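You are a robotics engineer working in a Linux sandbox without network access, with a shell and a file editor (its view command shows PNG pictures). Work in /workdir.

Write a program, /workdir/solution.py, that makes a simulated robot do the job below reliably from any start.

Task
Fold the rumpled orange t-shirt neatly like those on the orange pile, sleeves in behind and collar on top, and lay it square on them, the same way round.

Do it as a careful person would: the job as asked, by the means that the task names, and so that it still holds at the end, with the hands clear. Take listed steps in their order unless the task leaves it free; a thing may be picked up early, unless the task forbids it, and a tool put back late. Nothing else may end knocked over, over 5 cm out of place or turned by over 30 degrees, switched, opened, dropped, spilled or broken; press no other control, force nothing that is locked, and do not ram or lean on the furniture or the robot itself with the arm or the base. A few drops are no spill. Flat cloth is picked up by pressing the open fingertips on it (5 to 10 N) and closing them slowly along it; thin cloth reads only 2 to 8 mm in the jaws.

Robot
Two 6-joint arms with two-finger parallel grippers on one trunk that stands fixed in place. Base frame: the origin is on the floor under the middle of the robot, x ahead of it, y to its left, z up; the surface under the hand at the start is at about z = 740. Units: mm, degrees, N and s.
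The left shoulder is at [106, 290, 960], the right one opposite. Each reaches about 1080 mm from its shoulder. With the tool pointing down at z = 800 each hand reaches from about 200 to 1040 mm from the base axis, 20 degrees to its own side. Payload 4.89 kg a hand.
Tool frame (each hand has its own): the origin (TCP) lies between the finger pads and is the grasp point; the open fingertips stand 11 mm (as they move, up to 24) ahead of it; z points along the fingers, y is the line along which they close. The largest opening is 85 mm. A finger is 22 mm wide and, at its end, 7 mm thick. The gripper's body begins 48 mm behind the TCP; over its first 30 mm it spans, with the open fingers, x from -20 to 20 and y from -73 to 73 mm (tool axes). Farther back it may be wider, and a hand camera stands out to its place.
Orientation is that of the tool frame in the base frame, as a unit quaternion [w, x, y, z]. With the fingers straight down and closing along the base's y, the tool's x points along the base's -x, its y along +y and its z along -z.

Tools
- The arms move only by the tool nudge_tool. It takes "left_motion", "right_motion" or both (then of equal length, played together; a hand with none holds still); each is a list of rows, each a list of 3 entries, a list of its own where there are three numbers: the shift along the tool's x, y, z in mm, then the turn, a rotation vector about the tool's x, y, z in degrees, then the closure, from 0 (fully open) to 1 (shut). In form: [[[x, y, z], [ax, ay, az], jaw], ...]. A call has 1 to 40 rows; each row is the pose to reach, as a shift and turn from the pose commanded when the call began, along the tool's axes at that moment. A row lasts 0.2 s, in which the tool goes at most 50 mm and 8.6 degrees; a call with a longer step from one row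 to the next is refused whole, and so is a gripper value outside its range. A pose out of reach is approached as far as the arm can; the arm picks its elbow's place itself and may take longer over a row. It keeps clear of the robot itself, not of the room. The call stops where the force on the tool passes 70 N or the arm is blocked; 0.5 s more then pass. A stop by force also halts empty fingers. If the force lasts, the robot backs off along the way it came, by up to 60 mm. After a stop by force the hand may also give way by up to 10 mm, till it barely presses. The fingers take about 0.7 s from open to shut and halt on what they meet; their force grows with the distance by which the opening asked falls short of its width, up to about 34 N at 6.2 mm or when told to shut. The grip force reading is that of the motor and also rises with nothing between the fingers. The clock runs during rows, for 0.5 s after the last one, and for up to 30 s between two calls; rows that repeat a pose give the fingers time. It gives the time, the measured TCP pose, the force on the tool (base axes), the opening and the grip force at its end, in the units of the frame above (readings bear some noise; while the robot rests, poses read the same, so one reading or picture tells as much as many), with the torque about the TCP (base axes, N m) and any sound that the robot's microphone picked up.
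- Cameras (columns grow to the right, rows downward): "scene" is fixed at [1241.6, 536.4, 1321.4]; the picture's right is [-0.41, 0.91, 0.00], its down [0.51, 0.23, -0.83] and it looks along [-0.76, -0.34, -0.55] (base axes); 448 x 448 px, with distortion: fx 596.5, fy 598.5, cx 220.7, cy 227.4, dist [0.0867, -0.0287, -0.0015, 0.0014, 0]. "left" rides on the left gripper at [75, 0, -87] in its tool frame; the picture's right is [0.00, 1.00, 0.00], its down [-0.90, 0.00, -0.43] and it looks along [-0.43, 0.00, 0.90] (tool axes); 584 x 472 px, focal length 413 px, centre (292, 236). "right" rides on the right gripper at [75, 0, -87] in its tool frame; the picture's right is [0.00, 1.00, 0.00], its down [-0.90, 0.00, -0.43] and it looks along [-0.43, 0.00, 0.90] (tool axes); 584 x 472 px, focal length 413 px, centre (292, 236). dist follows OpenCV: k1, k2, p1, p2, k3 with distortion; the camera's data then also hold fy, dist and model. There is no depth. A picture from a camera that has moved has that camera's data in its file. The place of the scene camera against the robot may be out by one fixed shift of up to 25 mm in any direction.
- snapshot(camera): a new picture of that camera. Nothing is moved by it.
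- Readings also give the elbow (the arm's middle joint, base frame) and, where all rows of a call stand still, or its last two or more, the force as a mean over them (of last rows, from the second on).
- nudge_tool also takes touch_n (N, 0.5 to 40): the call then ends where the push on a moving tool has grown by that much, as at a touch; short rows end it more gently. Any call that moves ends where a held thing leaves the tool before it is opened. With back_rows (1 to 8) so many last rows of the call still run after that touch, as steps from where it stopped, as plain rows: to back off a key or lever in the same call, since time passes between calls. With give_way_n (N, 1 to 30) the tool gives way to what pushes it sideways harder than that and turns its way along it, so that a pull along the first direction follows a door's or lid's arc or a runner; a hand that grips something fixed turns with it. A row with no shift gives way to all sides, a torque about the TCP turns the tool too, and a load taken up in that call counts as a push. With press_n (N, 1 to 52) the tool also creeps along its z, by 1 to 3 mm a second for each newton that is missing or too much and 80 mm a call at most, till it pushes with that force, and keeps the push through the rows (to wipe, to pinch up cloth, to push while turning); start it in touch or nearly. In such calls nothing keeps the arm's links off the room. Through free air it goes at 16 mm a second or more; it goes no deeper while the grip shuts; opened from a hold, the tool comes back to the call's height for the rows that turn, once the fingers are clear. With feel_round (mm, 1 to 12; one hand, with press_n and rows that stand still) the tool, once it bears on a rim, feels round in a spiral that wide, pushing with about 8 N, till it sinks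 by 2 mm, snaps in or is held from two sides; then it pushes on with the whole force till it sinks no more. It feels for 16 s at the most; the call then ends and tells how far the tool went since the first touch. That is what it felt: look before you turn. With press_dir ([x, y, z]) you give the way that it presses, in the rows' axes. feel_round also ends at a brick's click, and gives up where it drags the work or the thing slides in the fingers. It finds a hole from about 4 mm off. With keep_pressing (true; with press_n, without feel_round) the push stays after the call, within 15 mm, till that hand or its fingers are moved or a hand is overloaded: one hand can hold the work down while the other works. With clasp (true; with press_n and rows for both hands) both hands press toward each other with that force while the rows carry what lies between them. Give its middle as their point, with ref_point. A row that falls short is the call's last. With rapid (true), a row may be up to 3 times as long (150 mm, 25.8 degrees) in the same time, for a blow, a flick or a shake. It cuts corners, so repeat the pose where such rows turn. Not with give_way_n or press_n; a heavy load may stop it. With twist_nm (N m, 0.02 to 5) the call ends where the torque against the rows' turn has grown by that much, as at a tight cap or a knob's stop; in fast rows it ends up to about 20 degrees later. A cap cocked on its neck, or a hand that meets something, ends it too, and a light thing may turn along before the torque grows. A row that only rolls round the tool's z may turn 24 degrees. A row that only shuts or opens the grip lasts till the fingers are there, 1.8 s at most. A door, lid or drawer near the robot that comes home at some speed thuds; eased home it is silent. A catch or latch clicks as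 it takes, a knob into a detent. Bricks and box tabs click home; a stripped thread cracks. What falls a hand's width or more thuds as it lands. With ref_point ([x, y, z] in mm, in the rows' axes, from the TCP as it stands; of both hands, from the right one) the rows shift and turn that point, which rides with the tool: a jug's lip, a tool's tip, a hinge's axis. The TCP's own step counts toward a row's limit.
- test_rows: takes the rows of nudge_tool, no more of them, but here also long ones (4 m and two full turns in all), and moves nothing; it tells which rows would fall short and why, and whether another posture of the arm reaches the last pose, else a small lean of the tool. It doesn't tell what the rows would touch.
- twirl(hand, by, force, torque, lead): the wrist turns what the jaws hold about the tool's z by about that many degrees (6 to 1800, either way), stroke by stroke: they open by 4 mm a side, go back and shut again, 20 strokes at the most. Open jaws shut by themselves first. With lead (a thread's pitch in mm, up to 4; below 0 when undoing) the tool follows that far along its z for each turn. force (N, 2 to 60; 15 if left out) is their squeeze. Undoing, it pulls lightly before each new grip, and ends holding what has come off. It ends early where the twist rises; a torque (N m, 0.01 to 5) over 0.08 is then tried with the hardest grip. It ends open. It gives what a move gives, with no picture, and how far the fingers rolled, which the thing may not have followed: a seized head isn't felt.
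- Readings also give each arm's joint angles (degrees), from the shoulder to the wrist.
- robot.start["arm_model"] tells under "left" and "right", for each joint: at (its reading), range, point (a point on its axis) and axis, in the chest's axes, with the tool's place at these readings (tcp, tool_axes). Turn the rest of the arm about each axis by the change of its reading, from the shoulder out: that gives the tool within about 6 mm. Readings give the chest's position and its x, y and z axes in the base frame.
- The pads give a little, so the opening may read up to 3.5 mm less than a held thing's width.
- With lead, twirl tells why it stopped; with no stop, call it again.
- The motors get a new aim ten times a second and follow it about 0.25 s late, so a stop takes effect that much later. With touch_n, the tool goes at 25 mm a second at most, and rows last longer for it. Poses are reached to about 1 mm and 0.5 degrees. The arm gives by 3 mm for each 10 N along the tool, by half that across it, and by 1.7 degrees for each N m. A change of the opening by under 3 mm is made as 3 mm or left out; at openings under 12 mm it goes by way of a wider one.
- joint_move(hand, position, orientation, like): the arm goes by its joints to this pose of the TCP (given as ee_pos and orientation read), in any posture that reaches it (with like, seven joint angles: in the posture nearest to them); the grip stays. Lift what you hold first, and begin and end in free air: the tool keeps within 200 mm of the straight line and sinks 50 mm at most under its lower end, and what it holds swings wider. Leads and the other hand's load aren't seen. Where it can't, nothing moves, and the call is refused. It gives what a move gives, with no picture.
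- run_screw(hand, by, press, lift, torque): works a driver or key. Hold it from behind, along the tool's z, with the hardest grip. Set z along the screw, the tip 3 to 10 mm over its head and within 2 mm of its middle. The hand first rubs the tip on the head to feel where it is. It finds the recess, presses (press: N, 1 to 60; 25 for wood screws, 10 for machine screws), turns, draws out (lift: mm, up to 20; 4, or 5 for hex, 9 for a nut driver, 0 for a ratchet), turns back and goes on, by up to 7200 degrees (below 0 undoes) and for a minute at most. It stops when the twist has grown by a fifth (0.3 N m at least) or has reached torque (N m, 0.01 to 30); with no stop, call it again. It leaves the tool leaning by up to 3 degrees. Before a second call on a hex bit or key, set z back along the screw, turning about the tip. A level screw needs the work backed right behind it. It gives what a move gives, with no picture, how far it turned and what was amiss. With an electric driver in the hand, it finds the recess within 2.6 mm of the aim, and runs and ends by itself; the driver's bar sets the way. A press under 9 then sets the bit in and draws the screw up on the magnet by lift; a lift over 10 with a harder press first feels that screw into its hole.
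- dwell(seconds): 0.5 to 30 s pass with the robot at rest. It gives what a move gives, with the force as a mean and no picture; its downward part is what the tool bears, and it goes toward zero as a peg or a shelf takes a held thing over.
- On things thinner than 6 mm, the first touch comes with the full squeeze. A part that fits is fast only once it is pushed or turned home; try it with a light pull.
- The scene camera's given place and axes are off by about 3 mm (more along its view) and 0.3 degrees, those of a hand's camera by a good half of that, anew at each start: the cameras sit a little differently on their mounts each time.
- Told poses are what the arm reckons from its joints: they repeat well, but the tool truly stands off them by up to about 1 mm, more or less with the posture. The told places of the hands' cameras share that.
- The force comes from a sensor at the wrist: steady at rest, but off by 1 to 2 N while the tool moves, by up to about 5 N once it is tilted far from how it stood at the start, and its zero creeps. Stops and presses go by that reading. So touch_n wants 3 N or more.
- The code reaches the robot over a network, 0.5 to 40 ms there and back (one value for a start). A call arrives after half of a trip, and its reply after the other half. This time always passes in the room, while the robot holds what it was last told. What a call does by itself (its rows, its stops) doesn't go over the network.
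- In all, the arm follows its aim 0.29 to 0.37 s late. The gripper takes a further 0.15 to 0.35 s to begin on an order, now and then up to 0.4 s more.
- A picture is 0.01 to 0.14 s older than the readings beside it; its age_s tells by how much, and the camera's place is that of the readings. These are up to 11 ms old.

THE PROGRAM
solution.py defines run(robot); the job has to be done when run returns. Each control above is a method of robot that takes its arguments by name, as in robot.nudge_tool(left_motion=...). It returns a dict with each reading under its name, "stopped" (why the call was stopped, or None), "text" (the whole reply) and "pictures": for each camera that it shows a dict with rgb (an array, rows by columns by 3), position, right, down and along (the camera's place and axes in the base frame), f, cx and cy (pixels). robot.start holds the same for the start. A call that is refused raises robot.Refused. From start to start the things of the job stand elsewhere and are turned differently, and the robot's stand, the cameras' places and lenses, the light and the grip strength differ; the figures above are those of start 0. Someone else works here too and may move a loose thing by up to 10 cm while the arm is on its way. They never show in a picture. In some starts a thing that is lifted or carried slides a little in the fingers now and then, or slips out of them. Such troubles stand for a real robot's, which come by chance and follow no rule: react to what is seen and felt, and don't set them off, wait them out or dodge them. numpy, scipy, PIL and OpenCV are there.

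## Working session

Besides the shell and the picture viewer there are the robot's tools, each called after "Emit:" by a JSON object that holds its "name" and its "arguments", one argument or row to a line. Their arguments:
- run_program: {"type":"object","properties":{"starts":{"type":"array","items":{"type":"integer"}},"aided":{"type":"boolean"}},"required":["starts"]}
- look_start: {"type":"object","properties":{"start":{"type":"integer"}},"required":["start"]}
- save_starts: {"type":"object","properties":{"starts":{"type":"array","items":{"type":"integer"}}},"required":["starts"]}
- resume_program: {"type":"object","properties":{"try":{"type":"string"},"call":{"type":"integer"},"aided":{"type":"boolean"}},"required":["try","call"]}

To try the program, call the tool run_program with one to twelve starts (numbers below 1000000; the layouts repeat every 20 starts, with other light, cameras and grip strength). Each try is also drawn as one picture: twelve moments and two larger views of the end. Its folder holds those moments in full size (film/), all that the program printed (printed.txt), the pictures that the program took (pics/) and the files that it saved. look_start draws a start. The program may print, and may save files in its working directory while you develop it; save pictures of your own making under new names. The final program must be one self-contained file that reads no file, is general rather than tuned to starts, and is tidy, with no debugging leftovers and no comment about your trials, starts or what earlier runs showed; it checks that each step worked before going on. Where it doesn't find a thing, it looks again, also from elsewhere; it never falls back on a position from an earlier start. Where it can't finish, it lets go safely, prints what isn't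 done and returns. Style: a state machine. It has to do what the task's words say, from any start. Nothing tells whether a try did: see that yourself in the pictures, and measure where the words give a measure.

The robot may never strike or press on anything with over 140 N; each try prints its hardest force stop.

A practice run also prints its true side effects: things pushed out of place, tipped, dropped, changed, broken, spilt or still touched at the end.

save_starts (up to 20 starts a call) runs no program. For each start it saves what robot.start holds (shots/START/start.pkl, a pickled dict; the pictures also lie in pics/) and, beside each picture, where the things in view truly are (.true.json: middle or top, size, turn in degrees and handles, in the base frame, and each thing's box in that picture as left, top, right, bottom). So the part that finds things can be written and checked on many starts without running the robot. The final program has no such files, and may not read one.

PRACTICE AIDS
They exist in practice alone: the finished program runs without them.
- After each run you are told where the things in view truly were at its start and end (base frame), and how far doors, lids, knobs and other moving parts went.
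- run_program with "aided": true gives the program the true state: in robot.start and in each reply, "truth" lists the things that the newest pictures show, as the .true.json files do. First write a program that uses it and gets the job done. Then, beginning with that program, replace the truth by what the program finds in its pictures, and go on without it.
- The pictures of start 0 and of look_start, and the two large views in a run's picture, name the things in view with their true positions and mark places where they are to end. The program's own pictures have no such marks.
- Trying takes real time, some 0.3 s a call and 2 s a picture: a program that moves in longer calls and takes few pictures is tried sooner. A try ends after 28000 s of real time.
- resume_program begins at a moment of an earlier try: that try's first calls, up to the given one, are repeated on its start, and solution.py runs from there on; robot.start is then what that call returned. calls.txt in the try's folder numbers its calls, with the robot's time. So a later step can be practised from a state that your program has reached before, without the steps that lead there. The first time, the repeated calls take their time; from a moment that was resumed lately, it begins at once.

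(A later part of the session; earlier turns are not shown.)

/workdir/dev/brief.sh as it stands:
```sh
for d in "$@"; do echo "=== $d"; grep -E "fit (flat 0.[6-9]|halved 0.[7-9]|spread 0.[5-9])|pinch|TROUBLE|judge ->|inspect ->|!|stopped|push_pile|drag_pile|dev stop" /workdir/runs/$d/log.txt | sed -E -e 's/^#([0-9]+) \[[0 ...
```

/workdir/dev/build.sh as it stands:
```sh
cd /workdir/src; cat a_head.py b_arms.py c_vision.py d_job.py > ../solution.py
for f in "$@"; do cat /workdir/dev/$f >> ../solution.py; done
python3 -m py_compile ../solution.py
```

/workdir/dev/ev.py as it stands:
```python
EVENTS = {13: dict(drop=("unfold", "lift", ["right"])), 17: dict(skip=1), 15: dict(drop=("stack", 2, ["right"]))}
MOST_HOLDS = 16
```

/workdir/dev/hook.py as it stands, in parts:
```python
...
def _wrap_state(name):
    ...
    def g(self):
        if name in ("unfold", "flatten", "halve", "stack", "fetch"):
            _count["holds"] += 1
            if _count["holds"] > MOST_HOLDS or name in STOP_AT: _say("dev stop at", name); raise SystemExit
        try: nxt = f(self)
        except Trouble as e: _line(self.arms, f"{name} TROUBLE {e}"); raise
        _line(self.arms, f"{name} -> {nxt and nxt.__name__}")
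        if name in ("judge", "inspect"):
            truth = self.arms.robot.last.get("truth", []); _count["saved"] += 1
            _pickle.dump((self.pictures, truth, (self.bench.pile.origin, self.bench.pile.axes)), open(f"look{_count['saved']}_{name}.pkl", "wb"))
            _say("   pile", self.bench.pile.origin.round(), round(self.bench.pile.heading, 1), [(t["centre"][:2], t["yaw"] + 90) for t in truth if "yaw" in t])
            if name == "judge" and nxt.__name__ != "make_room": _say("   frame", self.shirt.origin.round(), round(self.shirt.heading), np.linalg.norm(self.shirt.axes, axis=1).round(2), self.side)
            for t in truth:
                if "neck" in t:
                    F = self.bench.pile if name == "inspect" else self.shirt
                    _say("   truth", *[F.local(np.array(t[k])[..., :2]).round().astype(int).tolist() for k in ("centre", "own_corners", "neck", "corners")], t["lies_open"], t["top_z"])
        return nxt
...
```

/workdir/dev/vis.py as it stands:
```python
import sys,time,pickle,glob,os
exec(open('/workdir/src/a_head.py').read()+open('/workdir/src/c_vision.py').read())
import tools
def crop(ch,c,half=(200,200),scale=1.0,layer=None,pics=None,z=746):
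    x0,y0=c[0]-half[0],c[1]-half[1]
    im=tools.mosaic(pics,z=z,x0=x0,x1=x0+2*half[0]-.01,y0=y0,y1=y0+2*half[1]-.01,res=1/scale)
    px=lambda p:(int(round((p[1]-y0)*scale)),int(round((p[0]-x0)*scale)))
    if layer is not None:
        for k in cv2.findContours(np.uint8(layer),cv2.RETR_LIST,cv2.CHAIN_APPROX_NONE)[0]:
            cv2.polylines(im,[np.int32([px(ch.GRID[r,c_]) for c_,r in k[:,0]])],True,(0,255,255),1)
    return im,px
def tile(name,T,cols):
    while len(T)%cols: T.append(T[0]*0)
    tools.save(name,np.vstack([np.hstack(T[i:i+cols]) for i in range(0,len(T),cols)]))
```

Emit:
{"name": "run_program", "arguments": {
  "starts": [233,237,255,224,226,228,231,232,249,222,236,220],
  "aided": true
}}

```text
start 233: the program crashed; ended at 7 s after 12 calls; force stops 0; side effects: none; picture: runs/050_start233/film.png
truly, at the start (base frame, mm): orange t-shirt middle [614.0, -75.0, 781.0], its own corners (two of the hem, then the upper outer ends) [[501.0, 12.0, 742.0], [621.0, -58.0, 741.0], [507.0, -119.0, 743.0], [576.0, 22.0, 741.0]], the middle of its top edge [743.0, -132.0, 749.0], 13% lying open; folded orange t-shirt middle [592.0, -372.0, 769.0], turned -95.0 degrees; folded orange t-shirt middle [608.0, -386.0, 749.0], turned -97.0 degrees
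truly, at the end (base frame, mm): orange t-shirt middle [614.0, -75.0, 781.0], its own corners (two of the hem, then the upper outer ends) [[501.0, 12.0, 742.0], [621.0, -58.0, 741.0], [507.0, -119.0, 743.0], [576.0, 22.0, 741.0]], the middle of its top edge [743.0, -132.0, 749.0], 13% lying open
Traceback (most recent call last):
  File "solution.py", line 1325, in run
    try: job.run()
         ~~~~~~~^^
  File "solution.py", line 936, in run
    state = state()
  File "solution.py", line 1302, in g
    _say("   truth", *[F.local(np.array(t[k])[..., :2]).round().astype(int).tolist() for k in ("centre", "own_corners", "neck", "corners")], t["lies_open"], t["top_z"])
                       ^^^^^^^
AttributeError: 'NoneType' object has no attribute 'local'

start 237: the program crashed; ended at 8 s after 12 calls; force stops 0; side effects: none; picture: runs/050_start237/film.png
truly, at the start (base frame, mm): orange t-shirt middle [628.0, -61.0, 781.0], its own corners (two of the hem, then the upper outer ends) [[521.0, 33.0, 742.0], [636.0, -45.0, 741.0], [519.0, -98.0, 743.0], [596.0, 39.0, 741.0]], the middle of its top edge [753.0, -125.0, 749.0], 13% lying open; folded orange t-shirt middle [545.0, -388.0, 769.0], turned -93.0 degrees; folded orange t-shirt middle [562.0, -400.0, 749.0], turned -96.0 degrees
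truly, at the end (base frame, mm): orange t-shirt middle [628.0, -61.0, 781.0], its own corners (two of the hem, then the upper outer ends) [[521.0, 33.0, 742.0], [636.0, -45.0, 741.0], [519.0, -98.0, 743.0], [596.0, 39.0, 741.0]], the middle of its top edge [753.0, -125.0, 749.0], 13% lying open
Traceback (most recent call last):
  File "solution.py", line 1325, in run
    try: job.run()
         ~~~~~~~^^
  File "solution.py", line 936, in run
    state = state()
  File "solution.py", line 1302, in g
    _say("   truth", *[F.local(np.array(t[k])[..., :2]).round().astype(int).tolist() for k in ("centre", "own_corners", "neck", "corners")], t["lies_open"], t["top_z"])
                       ^^^^^^^
AttributeError: 'NoneType' object has no attribute 'local'

start 255: the program crashed; ended at 7 s after 12 calls; force stops 0; side effects: none; picture: runs/050_start255/film.png
truly, at the start (base frame, mm): orange t-shirt middle [824.0, -233.0, 781.0], its own corners (two of the hem, then the upper outer ends) [[681.0, -227.0, 742.0], [819.0, -215.0, 741.0], [761.0, -329.0, 743.0], [736.0, -175.0, 741.0]], the middle of its top edge [961.0, -204.0, 749.0], 13% lying open
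truly, at the end (base frame, mm): orange t-shirt middle [824.0, -233.0, 781.0], its own corners (two of the hem, then the upper outer ends) [[681.0, -227.0, 742.0], [819.0, -215.0, 741.0], [761.0, -329.0, 743.0], [736.0, -175.0, 741.0]], the middle of its top edge [961.0, -204.0, 749.0], 13% lying open
Traceback (most recent call last):
  File "solution.py", line 1325, in run
    try: job.run()
         ~~~~~~~^^
  File "solution.py", line 936, in run
    state = state()
  File "solution.py", line 1302, in g
    _say("   truth", *[F.local(np.array(t[k])[..., :2]).round().astype(int).tolist() for k in ("centre", "own_corners", "neck", "corners")], t["lies_open"], t["top_z"])
                       ^^^^^^^
AttributeError: 'NoneType' object has no attribute 'local'

start 224: the program crashed; ended at 7 s after 12 calls; force stops 0; side effects: none; picture: runs/050_start224/film.png
truly, at the start (base frame, mm): orange t-shirt middle [605.0, 131.0, 781.0], its own corners (two of the hem, then the upper outer ends) [[476.0, 193.0, 742.0], [608.0, 149.0, 741.0], [509.0, 67.0, 743.0], [547.0, 219.0, 741.0]], the middle of its top edge [743.0, 103.0, 749.0], 13% lying open; folded orange t-shirt middle [824.0, -276.0, 769.0], turned -83.0 degrees
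truly, at the end (base frame, mm): orange t-shirt middle [605.0, 131.0, 781.0], its own corners (two of the hem, then the upper outer ends) [[476.0, 193.0, 742.0], [608.0, 149.0, 741.0], [509.0, 67.0, 743.0], [547.0, 219.0, 741.0]], the middle of its top edge [743.0, 103.0, 749.0], 13% lying open
Traceback (most recent call last):
  File "solution.py", line 1325, in run
    try: job.run()
         ~~~~~~~^^
  File "solution.py", line 936, in run
    state = state()
  File "solution.py", line 1302, in g
    _say("   truth", *[F.local(np.array(t[k])[..., :2]).round().astype(int).tolist() for k in ("centre", "own_corners", "neck", "corners")], t["lies_open"], t["top_z"])
                       ^^^^^^^
AttributeError: 'NoneType' object has no attribute 'local'

start 226: the program crashed; ended at 7 s after 12 calls; force stops 0; side effects: none; picture: runs/050_start226/film.png
truly, at the start (base frame, mm): orange t-shirt middle [548.0, 1.0, 781.0], its own corners (two of the hem, then the upper outer ends) [[429.0, 81.0, 742.0], [553.0, 19.0, 741.0], [443.0, -49.0, 743.0], [503.0, 97.0, 741.0]], the middle of its top edge [680.0, -46.0, 749.0], 13% lying open; folded orange t-shirt middle [755.0, -335.0, 769.0], turned -103.0 degrees; folded orange t-shirt middle [768.0, -342.0, 749.0], turned -106.0 degrees
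truly, at the end (base frame, mm): orange t-shirt middle [548.0, 1.0, 781.0], its own corners (two of the hem, then the upper outer ends) [[429.0, 81.0, 742.0], [553.0, 19.0, 741.0], [443.0, -49.0, 743.0], [503.0, 97.0, 741.0]], the middle of its top edge [680.0, -46.0, 749.0], 13% lying open
Traceback (most recent call last):
  File "solution.py", line 1325, in run
    try: job.run()
         ~~~~~~~^^
  File "solution.py", line 936, in run
    state = state()
  File "solution.py", line 1302, in g
    _say("   truth", *[F.local(np.array(t[k])[..., :2]).round().astype(int).tolist() for k in ("centre", "own_corners", "neck", "corners")], t["lies_open"], t["top_z"])
                       ^^^^^^^
AttributeError: 'NoneType' object has no attribute 'local'

start 228: the program crashed; ended at 7 s after 12 calls; force stops 0; side effects: none; picture: runs/050_start228/film.png
truly, at the start (base frame, mm): orange t-shirt middle [683.0, -11.0, 781.0], its own corners (two of the hem, then the upper outer ends) [[545.0, 26.0, 742.0], [682.0, 8.0, 741.0], [600.0, -92.0, 743.0], [610.0, 65.0, 741.0]], the middle of its top edge [823.0, -13.0, 749.0], 13% lying open; folded orange t-shirt middle [640.0, -387.0, 769.0], turned -68.0 degrees; folded orange t-shirt middle [655.0, -394.0, 749.0], turned -71.0 degrees
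truly, at the end (base frame, mm): orange t-shirt middle [683.0, -11.0, 781.0], its own corners (two of the hem, then the upper outer ends) [[545.0, 26.0, 742.0], [682.0, 8.0, 741.0], [600.0, -92.0, 743.0], [610.0, 65.0, 741.0]], the middle of its top edge [823.0, -13.0, 749.0], 13% lying open
Traceback (most recent call last):
  File "solution.py", line 1325, in run
    try: job.run()
         ~~~~~~~^^
  File "solution.py", line 936, in run
    state = state()
  File "solution.py", line 1302, in g
    _say("   truth", *[F.local(np.array(t[k])[..., :2]).round().astype(int).tolist() for k in ("centre", "own_corners", "neck", "corners")], t["lies_open"], t["top_z"])
                       ^^^^^^^
AttributeError: 'NoneType' object has no attribute 'local'

start 231: the program crashed; ended at 7 s after 12 calls; force stops 0; side effects: none; picture: runs/050_start231/film.png
truly, at the start (base frame, mm): orange t-shirt middle [736.0, 112.0, 781.0], its own corners (two of the hem, then the upper outer ends) [[593.0, 108.0, 742.0], [730.0, 130.0, 741.0], [681.0, 11.0, 743.0], [644.0, 163.0, 741.0]], the middle of its top edge [871.0, 151.0, 749.0], 13% lying open; folded orange t-shirt middle [842.0, -295.0, 769.0], turned -103.0 degrees; folded orange t-shirt middle [855.0, -302.0, 749.0], turned -106.0 degrees
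truly, at the end (base frame, mm): orange t-shirt middle [736.0, 112.0, 781.0], its own corners (two of the hem, then the upper outer ends) [[593.0, 108.0, 742.0], [730.0, 130.0, 741.0], [681.0, 11.0, 743.0], [644.0, 163.0, 741.0]], the middle of its top edge [871.0, 151.0, 749.0], 13% lying open
Traceback (most recent call last):
  File "solution.py", line 1325, in run
    try: job.run()
         ~~~~~~~^^
  File "solution.py", line 936, in run
    state = state()
  File "solution.py", line 1302, in g
    _say("   truth", *[F.local(np.array(t[k])[..., :2]).round().astype(int).tolist() for k in ("centre", "own_corners", "neck", "corners")], t["lies_open"], t["top_z"])
                       ^^^^^^^
AttributeError: 'NoneType' object has no attribute 'local'

start 232: the program crashed; ended at 8 s after 12 calls; force stops 0; side effects: none; picture: runs/050_start232/film.png
truly, at the start (base frame, mm): orange t-shirt middle [715.0, 129.0, 781.0], its own corners (two of the hem, then the upper outer ends) [[581.0, 177.0, 742.0], [716.0, 148.0, 741.0], [627.0, 55.0, 743.0], [649.0, 210.0, 741.0]], the middle of its top edge [855.0, 116.0, 749.0], 13% lying open; folded orange t-shirt middle [667.0, -287.0, 769.0], turned -71.0 degrees; folded orange t-shirt middle [682.0, -292.0, 749.0], turned -74.0 degrees
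truly, at the end (base frame, mm): orange t-shirt middle [715.0, 129.0, 781.0], its own corners (two of the hem, then the upper outer ends) [[581.0, 177.0, 742.0], [716.0, 148.0, 741.0], [627.0, 55.0, 743.0], [649.0, 210.0, 741.0]], the middle of its top edge [855.0, 116.0, 749.0], 13% lying open
Traceback (most recent call last):
  File "solution.py", line 1325, in run
    try: job.run()
         ~~~~~~~^^
  File "solution.py", line 936, in run
    state = state()
  File "solution.py", line 1302, in g
    _say("   truth", *[F.local(np.array(t[k])[..., :2]).round().astype(int).tolist() for k in ("centre", "own_corners", "neck", "corners")], t["lies_open"], t["top_z"])
                       ^^^^^^^
AttributeError: 'NoneType' object has no attribute 'local'

start 249: the program crashed; ended at 8 s after 12 calls; force stops 0; side effects: none; picture: runs/050_start249/film.png
truly, at the start (base frame, mm): orange t-shirt middle [760.0, -54.0, 781.0], its own corners (two of the hem, then the upper outer ends) [[648.0, 34.0, 742.0], [767.0, -37.0, 741.0], [653.0, -96.0, 743.0], [723.0, 44.0, 741.0]], the middle of its top edge [888.0, -112.0, 749.0], 13% lying open; folded orange t-shirt middle [730.0, -335.0, 769.0], turned -70.0 degrees; folded orange t-shirt middle [745.0, -340.0, 749.0], turned -72.0 degrees
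truly, at the end (base frame, mm): orange t-shirt middle [760.0, -54.0, 781.0], its own corners (two of the hem, then the upper outer ends) [[648.0, 34.0, 742.0], [767.0, -37.0, 741.0], [653.0, -96.0, 743.0], [723.0, 44.0, 741.0]], the middle of its top edge [888.0, -112.0, 749.0], 13% lying open
Traceback (most recent call last):
  File "solution.py", line 1325, in run
    try: job.run()
         ~~~~~~~^^
  File "solution.py", line 936, in run
    state = state()
  File "solution.py", line 1302, in g
    _say("   truth", *[F.local(np.array(t[k])[..., :2]).round().astype(int).tolist() for k in ("centre", "own_corners", "neck", "corners")], t["lies_open"], t["top_z"])
                       ^^^^^^^
AttributeError: 'NoneType' object has no attribute 'local'

start 222: the program crashed; ended at 8 s after 12 calls; force stops 0; side effects: none; picture: runs/050_start222/film.png
truly, at the start (base frame, mm): orange t-shirt middle [692.0, -400.0, 781.0], its own corners (two of the hem, then the upper outer ends) [[550.0, -415.0, 742.0], [685.0, -383.0, 741.0], [645.0, -505.0, 743.0], [597.0, -355.0, 741.0]], the middle of its top edge [824.0, -351.0, 749.0], 13% lying open
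truly, at the end (base frame, mm): orange t-shirt middle [692.0, -400.0, 781.0], its own corners (two of the hem, then the upper outer ends) [[550.0, -415.0, 742.0], [685.0, -383.0, 741.0], [645.0, -505.0, 743.0], [597.0, -355.0, 741.0]], the middle of its top edge [824.0, -351.0, 749.0], 13% lying open
Traceback (most recent call last):
  File "solution.py", line 1325, in run
    try: job.run()
         ~~~~~~~^^
  File "solution.py", line 936, in run
    state = state()
  File "solution.py", line 1302, in g
    _say("   truth", *[F.local(np.array(t[k])[..., :2]).round().astype(int).tolist() for k in ("centre", "own_corners", "neck", "corners")], t["lies_open"], t["top_z"])
                       ^^^^^^^
AttributeError: 'NoneType' object has no attribute 'local'

start 236: the program crashed; ended at 7 s after 12 calls; force stops 0; side effects: none; picture: runs/050_start236/film.png
truly, at the start (base frame, mm): orange t-shirt middle [751.0, 0.0, 781.0], its own corners (two of the hem, then the upper outer ends) [[610.0, 17.0, 742.0], [748.0, 18.0, 741.0], [682.0, -92.0, 743.0], [668.0, 64.0, 741.0]], the middle of its top edge [891.0, 18.0, 749.0], 13% lying open; folded orange t-shirt middle [794.0, -483.0, 769.0], turned -91.0 degrees; folded orange t-shirt middle [812.0, -492.0, 749.0], turned -93.0 degrees
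truly, at the end (base frame, mm): orange t-shirt middle [751.0, 0.0, 781.0], its own corners (two of the hem, then the upper outer ends) [[610.0, 17.0, 742.0], [748.0, 18.0, 741.0], [682.0, -92.0, 743.0], [668.0, 64.0, 741.0]], the middle of its top edge [891.0, 18.0, 749.0], 13% lying open
Traceback (most recent call last):
  File "solution.py", line 1325, in run
    try: job.run()
         ~~~~~~~^^
  File "solution.py", line 936, in run
    state = state()
  File "solution.py", line 1302, in g
    _say("   truth", *[F.local(np.array(t[k])[..., :2]).round().astype(int).tolist() for k in ("centre", "own_corners", "neck", "corners")], t["lies_open"], t["top_z"])
                       ^^^^^^^
AttributeError: 'NoneType' object has no attribute 'local'

start 220: the program crashed; ended at 7 s after 12 calls; force stops 0; side effects: none; picture: runs/050_start220/film.png
truly, at the start (base frame, mm): orange t-shirt middle [831.0, 311.0, 781.0], its own corners (two of the hem, then the upper outer ends) [[725.0, 407.0, 742.0], [839.0, 327.0, 741.0], [721.0, 276.0, 743.0], [800.0, 411.0, 741.0]], the middle of its top edge [955.0, 245.0, 749.0], 13% lying open; folded orange t-shirt middle [722.0, -2.0, 769.0], turned -98.0 degrees; folded orange t-shirt middle [737.0, -14.0, 749.0], turned -101.0 degrees
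truly, at the end (base frame, mm): orange t-shirt middle [831.0, 311.0, 781.0], its own corners (two of the hem, then the upper outer ends) [[725.0, 407.0, 742.0], [839.0, 327.0, 741.0], [721.0, 276.0, 743.0], [800.0, 411.0, 741.0]], the middle of its top edge [955.0, 245.0, 749.0], 13% lying open
Traceback (most recent call last):
  File "solution.py", line 1325, in run
    try: job.run()
         ~~~~~~~^^
  File "solution.py", line 936, in run
    state = state()
  File "solution.py", line 1302, in g
    _say("   truth", *[F.local(np.array(t[k])[..., :2]).round().astype(int).tolist() for k in ("centre", "own_corners", "neck", "corners")], t["lies_open"], t["top_z"])
                       ^^^^^^^
AttributeError: 'NoneType' object has no attribute 'local'
```

```bash
cd /workdir/dev; sed -i 's/F = self.bench.pile if name == "inspect" else self.shirt$/F = self.bench.pile if name == "inspect" or self.shirt is None else self.shirt/' hook.py; grep -n "F = self" hook.py; bash build.sh hook.py r5.py ev.py
```

```text
38:                    F = self.bench.pile if name == "inspect" or self.shirt is None else self.shirt
```

Emit:
{"name": "run_program", "arguments": {
  "starts": [233,237,255,224,226,228,231,232,249,222,236,220],
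  "aided": true
}}

```text
start 233: the program ran to its end; ended at 599 s after 340 calls; force stops 0; side effects: none; picture: runs/051_start233/film.png
truly, at the start (base frame, mm): orange t-shirt middle [614.0, -75.0, 781.0], its own corners (two of the hem, then the upper outer ends) [[501.0, 12.0, 742.0], [621.0, -58.0, 741.0], [507.0, -119.0, 743.0], [576.0, 22.0, 741.0]], the middle of its top edge [743.0, -132.0, 749.0], 13% lying open; folded orange t-shirt middle [592.0, -372.0, 769.0], turned -95.0 degrees; folded orange t-shirt middle [608.0, -386.0, 749.0], turned -97.0 degrees
truly, at the end (base frame, mm): orange t-shirt middle [461.0, 51.0, 772.0], its own corners (two of the hem, then the upper outer ends) [[363.0, 60.0, 744.0], [438.0, 155.0, 746.0], [563.0, 116.0, 741.0], [467.0, -74.0, 741.0]], the middle of its top edge [559.0, 23.0, 779.0], 17% lying open
unfold: the shirt slipped from a hand
square_up: a corner of the shirt stays tucked in
fetch: the fingers caught no cloth
inspect: the shirt does not lie square on the pile
unfold: the shirt slipped from a hand
sim 599.1 real 5063

start 237: the program ran to its end; ended at 482 s after 266 calls; force stops 0; side effects: none; picture: runs/051_start237/film.png
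truly, at the start (base frame, mm): orange t-shirt middle [628.0, -61.0, 781.0], its own corners (two of the hem, then the upper outer ends) [[521.0, 33.0, 742.0], [636.0, -45.0, 741.0], [519.0, -98.0, 743.0], [596.0, 39.0, 741.0]], the middle of its top edge [753.0, -125.0, 749.0], 13% lying open; folded orange t-shirt middle [545.0, -388.0, 769.0], turned -93.0 degrees; folded orange t-shirt middle [562.0, -400.0, 749.0], turned -96.0 degrees
truly, at the end (base frame, mm): orange t-shirt middle [519.0, -385.0, 791.0], its own corners (two of the hem, then the upper outer ends) [[653.0, -349.0, 781.0], [634.0, -425.0, 781.0], [565.0, -339.0, 780.0], [580.0, -417.0, 792.0]], the middle of its top edge [706.0, -397.0, 781.0], 30% lying open
square_up: a corner of the shirt stays tucked in
fetch: the fingers caught no cloth
inspect: the shirt does not lie square on the pile
The shirt lies folded on the pile.
sim 482.1 real 4265

start 255: the program ran to its end; ended at 681 s after 369 calls; force stops 0; side effects: none; picture: runs/051_start255/film.png
truly, at the start (base frame, mm): orange t-shirt middle [824.0, -233.0, 781.0], its own corners (two of the hem, then the upper outer ends) [[681.0, -227.0, 742.0], [819.0, -215.0, 741.0], [761.0, -329.0, 743.0], [736.0, -175.0, 741.0]], the middle of its top edge [961.0, -204.0, 749.0], 13% lying open
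truly, at the end (base frame, mm): orange t-shirt middle [526.0, 81.0, 752.0], its own corners (two of the hem, then the upper outer ends) [[454.0, -183.0, 742.0], [636.0, 65.0, 752.0], [615.0, 269.0, 742.0], [741.0, -111.0, 748.0]], the middle of its top edge [480.0, -33.0, 741.0], 32% lying open
unfold: the shirt slipped from a hand
flatten: stopped in row 14 (right hand): the held thing left the tool; the commanded pose is now the measured one
unfold: the shirt slipped from a hand
sim 681.2 real 5913

start 224: the program ran to its end; ended at 189 s after 112 calls; force stops 0; side effects: none; picture: runs/051_start224/film.png
truly, at the start (base frame, mm): orange t-shirt middle [605.0, 131.0, 781.0], its own corners (two of the hem, then the upper outer ends) [[476.0, 193.0, 742.0], [608.0, 149.0, 741.0], [509.0, 67.0, 743.0], [547.0, 219.0, 741.0]], the middle of its top edge [743.0, 103.0, 749.0], 13% lying open; folded orange t-shirt middle [824.0, -276.0, 769.0], turned -83.0 degrees
truly, at the end (base frame, mm): orange t-shirt middle [793.0, -280.0, 791.0], its own corners (two of the hem, then the upper outer ends) [[930.0, -248.0, 781.0], [929.0, -328.0, 781.0], [828.0, -231.0, 781.0], [843.0, -285.0, 791.0]], the middle of its top edge [974.0, -261.0, 781.0], 29% lying open; folded orange t-shirt middle [824.0, -276.0, 769.0], turned -83.0 degrees; folded orange t-shirt middle [840.0, -275.0, 749.0], turned -85.0 degrees
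The shirt lies folded on the pile.
sim 189.4 real 1997

start 226: the program ran to its end; ended at 260 s after 158 calls; force stops 0; side effects: none; picture: runs/051_start226/film.png
truly, at the start (base frame, mm): orange t-shirt middle [548.0, 1.0, 781.0], its own corners (two of the hem, then the upper outer ends) [[429.0, 81.0, 742.0], [553.0, 19.0, 741.0], [443.0, -49.0, 743.0], [503.0, 97.0, 741.0]], the middle of its top edge [680.0, -46.0, 749.0], 13% lying open; folded orange t-shirt middle [755.0, -335.0, 769.0], turned -103.0 degrees; folded orange t-shirt middle [768.0, -342.0, 749.0], turned -106.0 degrees
truly, at the end (base frame, mm): orange t-shirt middle [734.0, -331.0, 792.0], its own corners (two of the hem, then the upper outer ends) [[886.0, -325.0, 781.0], [854.0, -403.0, 781.0], [804.0, -303.0, 784.0], [782.0, -352.0, 785.0]], the middle of its top edge [907.0, -380.0, 781.0], 29% lying open; folded orange t-shirt middle [755.0, -335.0, 769.0], turned -103.0 degrees
halve: stopped in row 3 (right hand): the held thing left the tool; the commanded pose is now the measured one
The shirt lies folded on the pile.
sim 259.8 real 2560

start 228: the program ran to its end; ended at 199 s after 118 calls; force stops 0; side effects: none; picture: runs/051_start228/film.png
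truly, at the start (base frame, mm): orange t-shirt middle [683.0, -11.0, 781.0], its own corners (two of the hem, then the upper outer ends) [[545.0, 26.0, 742.0], [682.0, 8.0, 741.0], [600.0, -92.0, 743.0], [610.0, 65.0, 741.0]], the middle of its top edge [823.0, -13.0, 749.0], 13% lying open; folded orange t-shirt middle [640.0, -387.0, 769.0], turned -68.0 degrees; folded orange t-shirt middle [655.0, -394.0, 749.0], turned -71.0 degrees
truly, at the end (base frame, mm): orange t-shirt middle [629.0, -402.0, 791.0], its own corners (two of the hem, then the upper outer ends) [[758.0, -290.0, 781.0], [764.0, -375.0, 781.0], [664.0, -330.0, 780.0], [659.0, -399.0, 785.0]], the middle of its top edge [796.0, -337.0, 781.0], 28% lying open
The shirt lies folded on the pile.
sim 198.9 real 2027

start 231: the program ran to its end; ended at 168 s after 102 calls; force stops 0; side effects: none; picture: runs/051_start231/film.png
truly, at the start (base frame, mm): orange t-shirt middle [736.0, 112.0, 781.0], its own corners (two of the hem, then the upper outer ends) [[593.0, 108.0, 742.0], [730.0, 130.0, 741.0], [681.0, 11.0, 743.0], [644.0, 163.0, 741.0]], the middle of its top edge [871.0, 151.0, 749.0], 13% lying open; folded orange t-shirt middle [842.0, -295.0, 769.0], turned -103.0 degrees; folded orange t-shirt middle [855.0, -302.0, 749.0], turned -106.0 degrees
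truly, at the end (base frame, mm): orange t-shirt middle [826.0, -286.0, 791.0], its own corners (two of the hem, then the upper outer ends) [[983.0, -287.0, 781.0], [948.0, -380.0, 781.0], [883.0, -258.0, 780.0], [873.0, -326.0, 784.0]], the middle of its top edge [997.0, -340.0, 781.0], 28% lying open; folded orange t-shirt middle [842.0, -295.0, 769.0], turned -103.0 degrees; folded orange t-shirt middle [855.0, -302.0, 749.0], turned -106.0 degrees
The shirt lies folded on the pile.
sim 168.4 real 1982

start 232: the program ran to its end; ended at 171 s after 101 calls; force stops 0; side effects: none; picture: runs/051_start232/film.png
truly, at the start (base frame, mm): orange t-shirt middle [715.0, 129.0, 781.0], its own corners (two of the hem, then the upper outer ends) [[581.0, 177.0, 742.0], [716.0, 148.0, 741.0], [627.0, 55.0, 743.0], [649.0, 210.0, 741.0]], the middle of its top edge [855.0, 116.0, 749.0], 13% lying open; folded orange t-shirt middle [667.0, -287.0, 769.0], turned -71.0 degrees; folded orange t-shirt middle [682.0, -292.0, 749.0], turned -74.0 degrees
truly, at the end (base frame, mm): orange t-shirt middle [654.0, -293.0, 791.0], its own corners (two of the hem, then the upper outer ends) [[798.0, -159.0, 781.0], [789.0, -264.0, 781.0], [691.0, -236.0, 781.0], [694.0, -323.0, 790.0]], the middle of its top edge [815.0, -230.0, 784.0], 28% lying open
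The shirt lies folded on the pile.
sim 171.4 real 2091

start 249: the program ran to its end; ended at 222 s after 132 calls; force stops 0; side effects: none; picture: runs/051_start249/film.png
truly, at the start (base frame, mm): orange t-shirt middle [760.0, -54.0, 781.0], its own corners (two of the hem, then the upper outer ends) [[648.0, 34.0, 742.0], [767.0, -37.0, 741.0], [653.0, -96.0, 743.0], [723.0, 44.0, 741.0]], the middle of its top edge [888.0, -112.0, 749.0], 13% lying open; folded orange t-shirt middle [730.0, -335.0, 769.0], turned -70.0 degrees; folded orange t-shirt middle [745.0, -340.0, 749.0], turned -72.0 degrees
truly, at the end (base frame, mm): orange t-shirt middle [722.0, -349.0, 791.0], its own corners (two of the hem, then the upper outer ends) [[848.0, -237.0, 781.0], [880.0, -334.0, 781.0], [743.0, -284.0, 780.0], [779.0, -346.0, 784.0]], the middle of its top edge [890.0, -293.0, 781.0], 29% lying open
The shirt lies folded on the pile.
sim 221.9 real 2418

start 222: the program ran to its end; ended at 213 s after 123 calls; force stops 0; side effects: none; picture: runs/051_start222/film.png
truly, at the start (base frame, mm): orange t-shirt middle [692.0, -400.0, 781.0], its own corners (two of the hem, then the upper outer ends) [[550.0, -415.0, 742.0], [685.0, -383.0, 741.0], [645.0, -505.0, 743.0], [597.0, -355.0, 741.0]], the middle of its top edge [824.0, -351.0, 749.0], 13% lying open
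truly, at the end (base frame, mm): orange t-shirt middle [708.0, -773.0, 791.0], its own corners (two of the hem, then the upper outer ends) [[873.0, -761.0, 781.0], [839.0, -845.0, 781.0], [746.0, -747.0, 780.0], [750.0, -818.0, 786.0]], the middle of its top edge [879.0, -806.0, 782.0], 28% lying open
The shirt lies folded on the pile.
sim 212.7 real 2201

start 236: the program ran to its end; ended at 194 s after 120 calls; force stops 0; side effects: none; picture: runs/051_start236/film.png
truly, at the start (base frame, mm): orange t-shirt middle [751.0, 0.0, 781.0], its own corners (two of the hem, then the upper outer ends) [[610.0, 17.0, 742.0], [748.0, 18.0, 741.0], [682.0, -92.0, 743.0], [668.0, 64.0, 741.0]], the middle of its top edge [891.0, 18.0, 749.0], 13% lying open; folded orange t-shirt middle [794.0, -483.0, 769.0], turned -91.0 degrees; folded orange t-shirt middle [812.0, -492.0, 749.0], turned -93.0 degrees
truly, at the end (base frame, mm): orange t-shirt middle [772.0, -487.0, 790.0], its own corners (two of the hem, then the upper outer ends) [[936.0, -422.0, 781.0], [905.0, -506.0, 780.0], [823.0, -446.0, 780.0], [809.0, -519.0, 790.0]], the middle of its top edge [949.0, -491.0, 782.0], 29% lying open
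The shirt lies folded on the pile.
sim 194.2 real 2116

start 220: the program ran to its end; ended at 201 s after 123 calls; force stops 0; side effects: none; picture: runs/051_start220/film.png
truly, at the start (base frame, mm): orange t-shirt middle [831.0, 311.0, 781.0], its own corners (two of the hem, then the upper outer ends) [[725.0, 407.0, 742.0], [839.0, 327.0, 741.0], [721.0, 276.0, 743.0], [800.0, 411.0, 741.0]], the middle of its top edge [955.0, 245.0, 749.0], 13% lying open; folded orange t-shirt middle [722.0, -2.0, 769.0], turned -98.0 degrees; folded orange t-shirt middle [737.0, -14.0, 749.0], turned -101.0 degrees
truly, at the end (base frame, mm): orange t-shirt middle [703.0, 0.0, 791.0], its own corners (two of the hem, then the upper outer ends) [[855.0, 50.0, 781.0], [837.0, -43.0, 780.0], [750.0, 27.0, 781.0], [736.0, -23.0, 788.0]], the middle of its top edge [881.0, -28.0, 781.0], 29% lying open
The shirt lies folded on the pile.
sim 201.1 real 2047
```

```bash
cd /workdir/dev; bash brief.sh $(cd ../runs; ls -d 051_*); grep tuck ../runs/051_*/log.txt
```

```text
=== 051_start220
#12 >make_room #17 drag #29 >make_room #32 Lw3.5  #40 Lw3.5 R(578,86,y0)w5.1  spread 0.91 #53 >flatten #56 Lw4.0 R(836,251,y26)w1.9  flat 0.87 #67 >halve #71 Lw3.5 R(442,295,y-6)w3.2  halved 0.93 #82 >stack #86 Lw6.1 R(825,53,y-70)w6.7 #117 >put_pile_back #121 push 
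   truth [-16, 5] [[129, 69], [120, -25], [28, 35], [19, -16]] [163, -5] [[-162, 141], [-164, -135], [153, -135], [134, 148]] 0.29 823.0
     print 1804.0 [ 2. -8.]      find_pile True [721.  -5.] -6.4

=== 051_start222
#12 >make_room #15 Lw3.2  #23 Lw2.7 R(597,-204,y0)w4.4  spread 0.95 #37 >flatten #40 Lw4.1 R(795,-83,y-40)w4.1  flat 0.97 #51 >halve #55 Lw3.6 R(389,-60,y-3)w3.2  halved 0.92 #66 >stack #69 drag    stopped stopped in row 3 (right hand): the held thing left the tool; the commanded pose is now the measured one  halved 0.93 #78 >stack #82 Lw7.1 R(758,-18,y-75)w6.8 #113 >put_pile_back #117 push #121 push 
   truth [-24, -1] [[137, 37], [117, -51], [10, 31], [25, -38]] [150, -7] [[-170, 134], [-174, -132], [134, -138], [143, 139]] 0.28 817.0
     print 2256.0 [-8.  6.]      find_pile True [ 729. -772.] -10.6

=== 051_start224
#12 >make_room #15 Lw3.3  #22 Lw3.0 R(546,52,y0)w4.4  spread 0.93 #35 >flatten #38 Lw4.1 R(800,245,y23)w1.9  flat 0.85 #49 >flatten #52 Lw4.1 R(357,82,y85)w1.9  flat 0.97 #63 >halve #66 Lw4.8 R(395,326,y1)w3.3  halved 0.97 #77 >stack #81 Lw7.0 R(778,87,y-66)w5.9 #112 >put_pile_back 
   truth [-25, 1] [[115, 15], [103, -64], [16, 45], [24, -10]] [157, -4] [[146, 135], [-174, 133], [-187, -135], [133, -148]] 0.29 815.0
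     print 2044.0 [-5. -1.] 
=== 051_start226
#12 >make_room #15 Lw3.6  #22 Lw3.1 R(566,61,y0)w3.6  spread 0.94 #36 >flatten #39 Lw4.0 R(792,225,y19)w1.9  flat 0.76 #50 >flatten #53 Lw3.6 R(352,69,y86)w3.6  flat 0.98 #64 >halve    stopped stopped in row 3 (right hand): the held thing left the tool; the commanded pose is now the measured one #68 halve TROUBLE stopped in row 3 (right hand): the held thing left the tool; the commanded pose is now the measured one l:[792, 356, 756, 3, 0, 0] w5.5 r:[365, 324, 756, 3, 0, 10] w0.0  flat 0.75 #80 >flatten #83 Lw3.1 R(762,104,y84)w2.9  flat 0.63  spread 0.6 #94 >flatten #97 Lw2.9 R(395,22,y91)w3.1  flat 0.92 #108 >halve #112 Lw4.0 R(387,325,y6)w4.8  halved 0.97 #123 >stack #127 Lw6.5 R(803,82,y-64)w5.5 #158 >put_pile_back 
   truth [-22, 4] [[124, 44], [111, -39], [39, 47], [29, -6]] [157, -5] [[-168, 136], [-167, -130], [143, -139], [142, 130]] 0.29 824.0
     print 1728.0 [ -5. -12.] 
=== 051_start228
#12 >make_room #16 Lw3.6  #24 Lw3.1 R(536,45,y0)w2.5  spread 0.96 #37 >flatten #40 Lw3.9 R(782,169,y-28)w3.1  flat 0.94 #51 >halve #55 Lw3.9 R(396,289,y-4)w3.6  halved 0.87 #66 >stack #69 drag  halved 0.87 #77 >stack #81 Lw7.3 R(778,97,y-64)w7.3 #112 >put_pile_back #116 push 
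   truth [-20, 2] [[141, 56], [115, -25], [40, 54], [9, -6]] [159, -2] [[152, 118], [-170, 128], [-186, -130], [150, -144]] 0.28 821.0
     print 1920.0 [ -1. -17.]      find_pile True [ 650. -399.] 22.4

=== 051_start231
#12 >make_room #16 Lw4.3  #24 Lw4.1 R(627,83,y0)w3.2  spread 0.96 #38 >flatten #41 Lw3.5 R(773,249,y21)w4.1  flat 0.94 #52 >halve #56 Lw3.2 R(405,309,y-4)w3.2  halved 0.98 #67 >stack #71 Lw6.5 R(770,80,y-66)w7.3 #102 >put_pile_back 
   truth [-19, 6] [[134, 41], [122, -57], [30, 46], [36, -22]] [160, -7] [[-179, 126], [-156, -126], [125, -139], [142, 147]] 0.28 826.0
     print 1720.0 [-8.  6.] 
=== 051_start232
#12 >make_room #16 Lw3.6  #24 Lw3.2 R(534,73,y0)w4.4  spread 0.93 #37 >flatten #40 Lw4.4 R(731,194,y126)w4.4  flat 0.87 #51 >halve #55 Lw2.8 R(388,310,y-4)w4.4  halved 0.82 #66 >stack #70 Lw6.4 R(783,88,y-64)w6.8 #101 >put_pile_back 
   truth [-15, -4] [[165, 76], [122, -20], [38, 38], [13, -45]] [158, 4] [[160, 138], [-169, 123], [-166, -123], [152, -129]] 0.28 816.0
     print 2192.0 [-9.  0.] 
=== 051_start233
#12 >make_room #15 Lw3.9  #23 Lw3.5 R(632,34,y0)w2.7 #26 unfold TROUBLE the shirt slipped from a hand l:[861, 542, 1246, -47, 0, 0] w3.5 r:[796, -198, 1246, -15, 0, 0] w0.0 #41 >make_room #44 Lw3.1  #52 Lw2.7 R(497,142,y0)w2.7  spread 0.57 #67 >make_room #70 Lw3.1  #78 Lw3.1 R(531,150,y0)w3.1  spread 0.67 #92 >flatten #95 Lw3.5 R(613,55,y111)w4.7 #106 >make_room #109 Lw3.5  #117 Lw3.1 R(514,152,y0)w3.9  spread 0.5 #131 >make_room #134 Lw3.5  #142 Lw3.5 R(580,81,y0)w3.1  spread 0.9 #156 >make_room #162 Lw3.9  #169 Lw3.5 R(340,116,y0)w3.5  spread 0.84 #183 >flatten #186 Lw3.9 R(780,231,y18)w2.3  spread 0.53 #197 >flatten #200 Lw4.3 R(430,19,y95)w3.5  flat 0.71 #211 >flatten #214 Lw3.1 R(764,49,y89)w4.3  flat 0.89 #225 >flatten #228 Lw4.3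 R(369,73,y87)w4.7  flat 0.92 #239 >halve #243 Lw3.1 R(405,252,y4)w3.1  halved 0.96 #254 >stack #262 Lw7.0  #297 fetch TROUBLE the fingers caught no cloth l:[420, 624, 1100, 0, 0, 0] w83.1 r:[346, 169, 740, -16, 0, 0] w0.0 #305 >fetch #309 Lw83.1 R(657,-316,y86)w2.7 #324 >make_room #327 Lw4.7     stopped stopped in row 15 (left hand): the held thing left the tool; the commanded pose is now the measured one #328 unfold TROUBLE the shirt slipped from a hand l:[504, 19, 1529, -67, 0, 0] w0.0 r:[420, -450, 1100, 0, 0, 0] w83.5 #340 >make_room dev stop at unfold 
   truth [-2, 8] [[119, 64], [125, -34], [72, -13], [59, -23]] [183, 29] [[151, 166], [-179, 128], [-148, -125], [158, -127]] 0.31 819.0
     print 1740.0 [22. 41.] 
=== 051_start236
#12 >make_room #15 Lw3.3  #22 Lw3.0 R(672,42,y0)w3.3  spread 0.95 #35 >flatten #38 Lw4.4 R(792,93,y125)w1.9  flat 0.9 #49 >halve #53 Lw3.3 R(465,166,y-6)w4.1  halved 0.89 #64 >stack #67 drag  halved 0.89 #75 >stack #79 Lw6.3 R(802,77,y-68)w6.7 #110 >put_pile_back #114 push #118 push 
   truth [-19, -4] [[146, 59], [114, -24], [34, 37], [19, -36]] [158, -10] [[157, 118], [-169, 128], [-181, -136], [147, -141]] 0.29 813.0
     print 2220.0 [-7. -5.]      find_pile True [ 787. -487.] 0.1

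=== 051_start237
#12 >make_room #18 Lw2.7  #26 Lw1.9 R(534,129,y0)w2.7  spread 0.71 #39 >flatten #42 Lw4.9 R(528,-114,y74)w3.5  flat 0.96 #53 >halve #57 Lw4.9 R(381,257,y-2)w4.9  halved 0.97 #68 >stack #76 Lw5.1 R(761,14,y-70)w7.3 #111 fetch TROUBLE the fingers caught no cloth l:[420, 590, 1100, 0, 0, 0] w83.2 r:[340, 136, 739, -14, 0, 0] w0.0 #119 >fetch #122 Lw83.2 R(603,-335,y-93)w4.1 #137 >make_room #140 Lw3.5  #147 Lw2.7 R(544,50,y0)w2.7  spread 0.81 #160 >flatten #163 Lw3.5 R(373,-174,y52)w3.2  spread 0.93 #174 >flatten #177 Lw2.7 R(705,-22,y78)w3.5  flat 0.94 #188 >flatten #191 Lw3.5 R(388,3,y93)w4.3  flat 0.8 #202 >flatten #205 Lw2.7 R(389,-5,y89)w1.9  flat 0.97 #216 >halve #220 Lw4.9 R(396,238,y3)w3.5  halved 0.98 #231 >stack #235 Lw5.9 R(762,12,y-69)w6.5 #266 >put_pile_back 
   truth [-2, 15] [[137, 73], [148, -66], [80, 28], [44, 4]] [173, 39] [[147, 165], [-154, 151], [-145, -123], [163, -141]] 0.29 829.0
   truth [-21, 5] [[111, 48], [96, -29], [23, 53], [42, -24]] [167, 3] [[-188, 123], [-192, -114], [155, -133], [142, 153]] 0.3 815.0
     print 1404.0 [ 6. 13.]      print 1688.0 [-1. -1.] 
=== 051_start249
#12 >make_room #15 Lw4.8  #22 Lw3.5 R(641,32,y0)w4.8  spread 0.92 #35 >flatten #39 Lw5.3 R(789,142,y123)w3.5  flat 0.86 #50 >flatten #54 Lw2.4 R(431,27,y85)w2.9  flat 0.97 #65 >halve #69 Lw4.0 R(461,263,y0)w3.3  halved 0.95 #80 >stack #83 drag  halved 0.95 #91 >stack #95 Lw5.3 R(760,79,y-76)w7.3 #126 >put_pile_back #130 push 
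   truth [-17, 0] [[141, 58], [135, -44], [26, 53], [37, -18]] [159, -8] [[126, 150], [-169, 135], [-155, -148], [148, -143]] 0.3 815.0
     print 2100.0 [ -4. -13.]      find_pile True [ 739. -344.] 20.7

=== 051_start255
#12 >make_room #15 Lw3.6  #22 Lw2.9 R(619,-53,y0)w1.6    stopped stopped in row 1 (right hand): the held thing left the tool; the commanded pose is now the measured one #26 unfold TROUBLE the shirt slipped from a hand l:[924, 382, 1240, -4, 0, 0] w2.3 r:[791, -373, 1242, -9, 0, 0] w0.0 #41 >make_room #44 Lw3.6  #52 Lw3.2 R(629,8,y0)w2.9  spread 0.58 #66 >make_room #69 Lw2.9  #77 Lw2.3 R(550,3,y0)w5.2  spread 0.67 #89 >flatten #92 Lw3.2 R(576,-241,y72)w3.6  spread 0.68 #103 >make_room #106 Lw3.2  #113 Lw3.2 R(615,-10,y0)w2.9  spread 0.64 #128 >make_room #131 Lw3.2  #139 Lw3.2 R(693,-41,y0)w3.2  spread 0.53 #153 >flatten #156 Lw4.4 R(692,-23,y125)w4.4  spread 0.64 #167 >make_room #170 Lw4.0  #177 Lw3.6 R(517,-61,y0)w3.2  spread 0.57 #191 >make_room #198 Lw2.9  #206 Lw2.9 R(666,-42,y0)w3.6  halved 0.71  spread 0.54 #219 >flatten #223 Lw6.8 R(753,-20,y128)w2.3    stopped stopped in row 14 (right hand): the held thing left the tool; the commanded pose is now the measured one #225 flatten TROUBLE stopped in row 14 (right hand): the held thing left the tool; the commanded pose is now the measured one l:[454, 448, 750, -87, 0, 0] w4.8 r:[455, -95, 749, 92, 0, 0] w0.8 #241 >make_room #244 Lw4.0  #252 Lw3.2 R(586,36,y0)w3.6  halved 0.7  spread 0.59 #267 >make_room #274 Lw4.8     stopped stopped in row 5 (left hand): the held thing left the tool; the commanded pose is now the measured one #276 unfold TROUBLE the shirt slipped from a hand l:[634, 124, 1340, -110, 0, 0] w0.0 r:[420, -735, 1100, 0, 0, 0] w85.2 #288 >make_room #291 Lw3.2  #299 Lw2.9 R(634,-65,y0)w3.2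  spread 0.91 #313 >flatten #316 Lw4.8 R(843,63,y-42)w2.0  flat 0.89 #327 >halve #330 Lw3.6 R(485,125,y7)w3.6  halved 0.79 #341 >make_room #348 Lw4.4  #356 Lw4.4 R(632,230,y0)w3.2 #369 >make_room dev stop at unfold 

../runs/051_start220/log.txt:     tuck 0.05
../runs/051_start222/log.txt:     tuck 0.05
../runs/051_start224/log.txt:     tuck 0.0
../runs/051_start226/log.txt:     tuck 0.01
../runs/051_start228/log.txt:     tuck 0.0
../runs/051_start231/log.txt:     tuck 0.06
../runs/051_start232/log.txt:     tuck 0.05
../runs/051_start233/log.txt:     tuck 0.17
../runs/051_start233/log.txt:     tuck 0.14
../runs/051_start236/log.txt:     tuck 0.0
../runs/051_start237/log.txt:     tuck 0.24
../runs/051_start237/log.txt:     tuck 0.1
../runs/051_start237/log.txt:     tuck 0.0
../runs/051_start249/log.txt:     tuck 0.07
```

```bash
cd /workdir/dev; python3 fin.py f 051_start{224,226,228,231,232,249,222,236,220,237}
```

```text
(no output)
```

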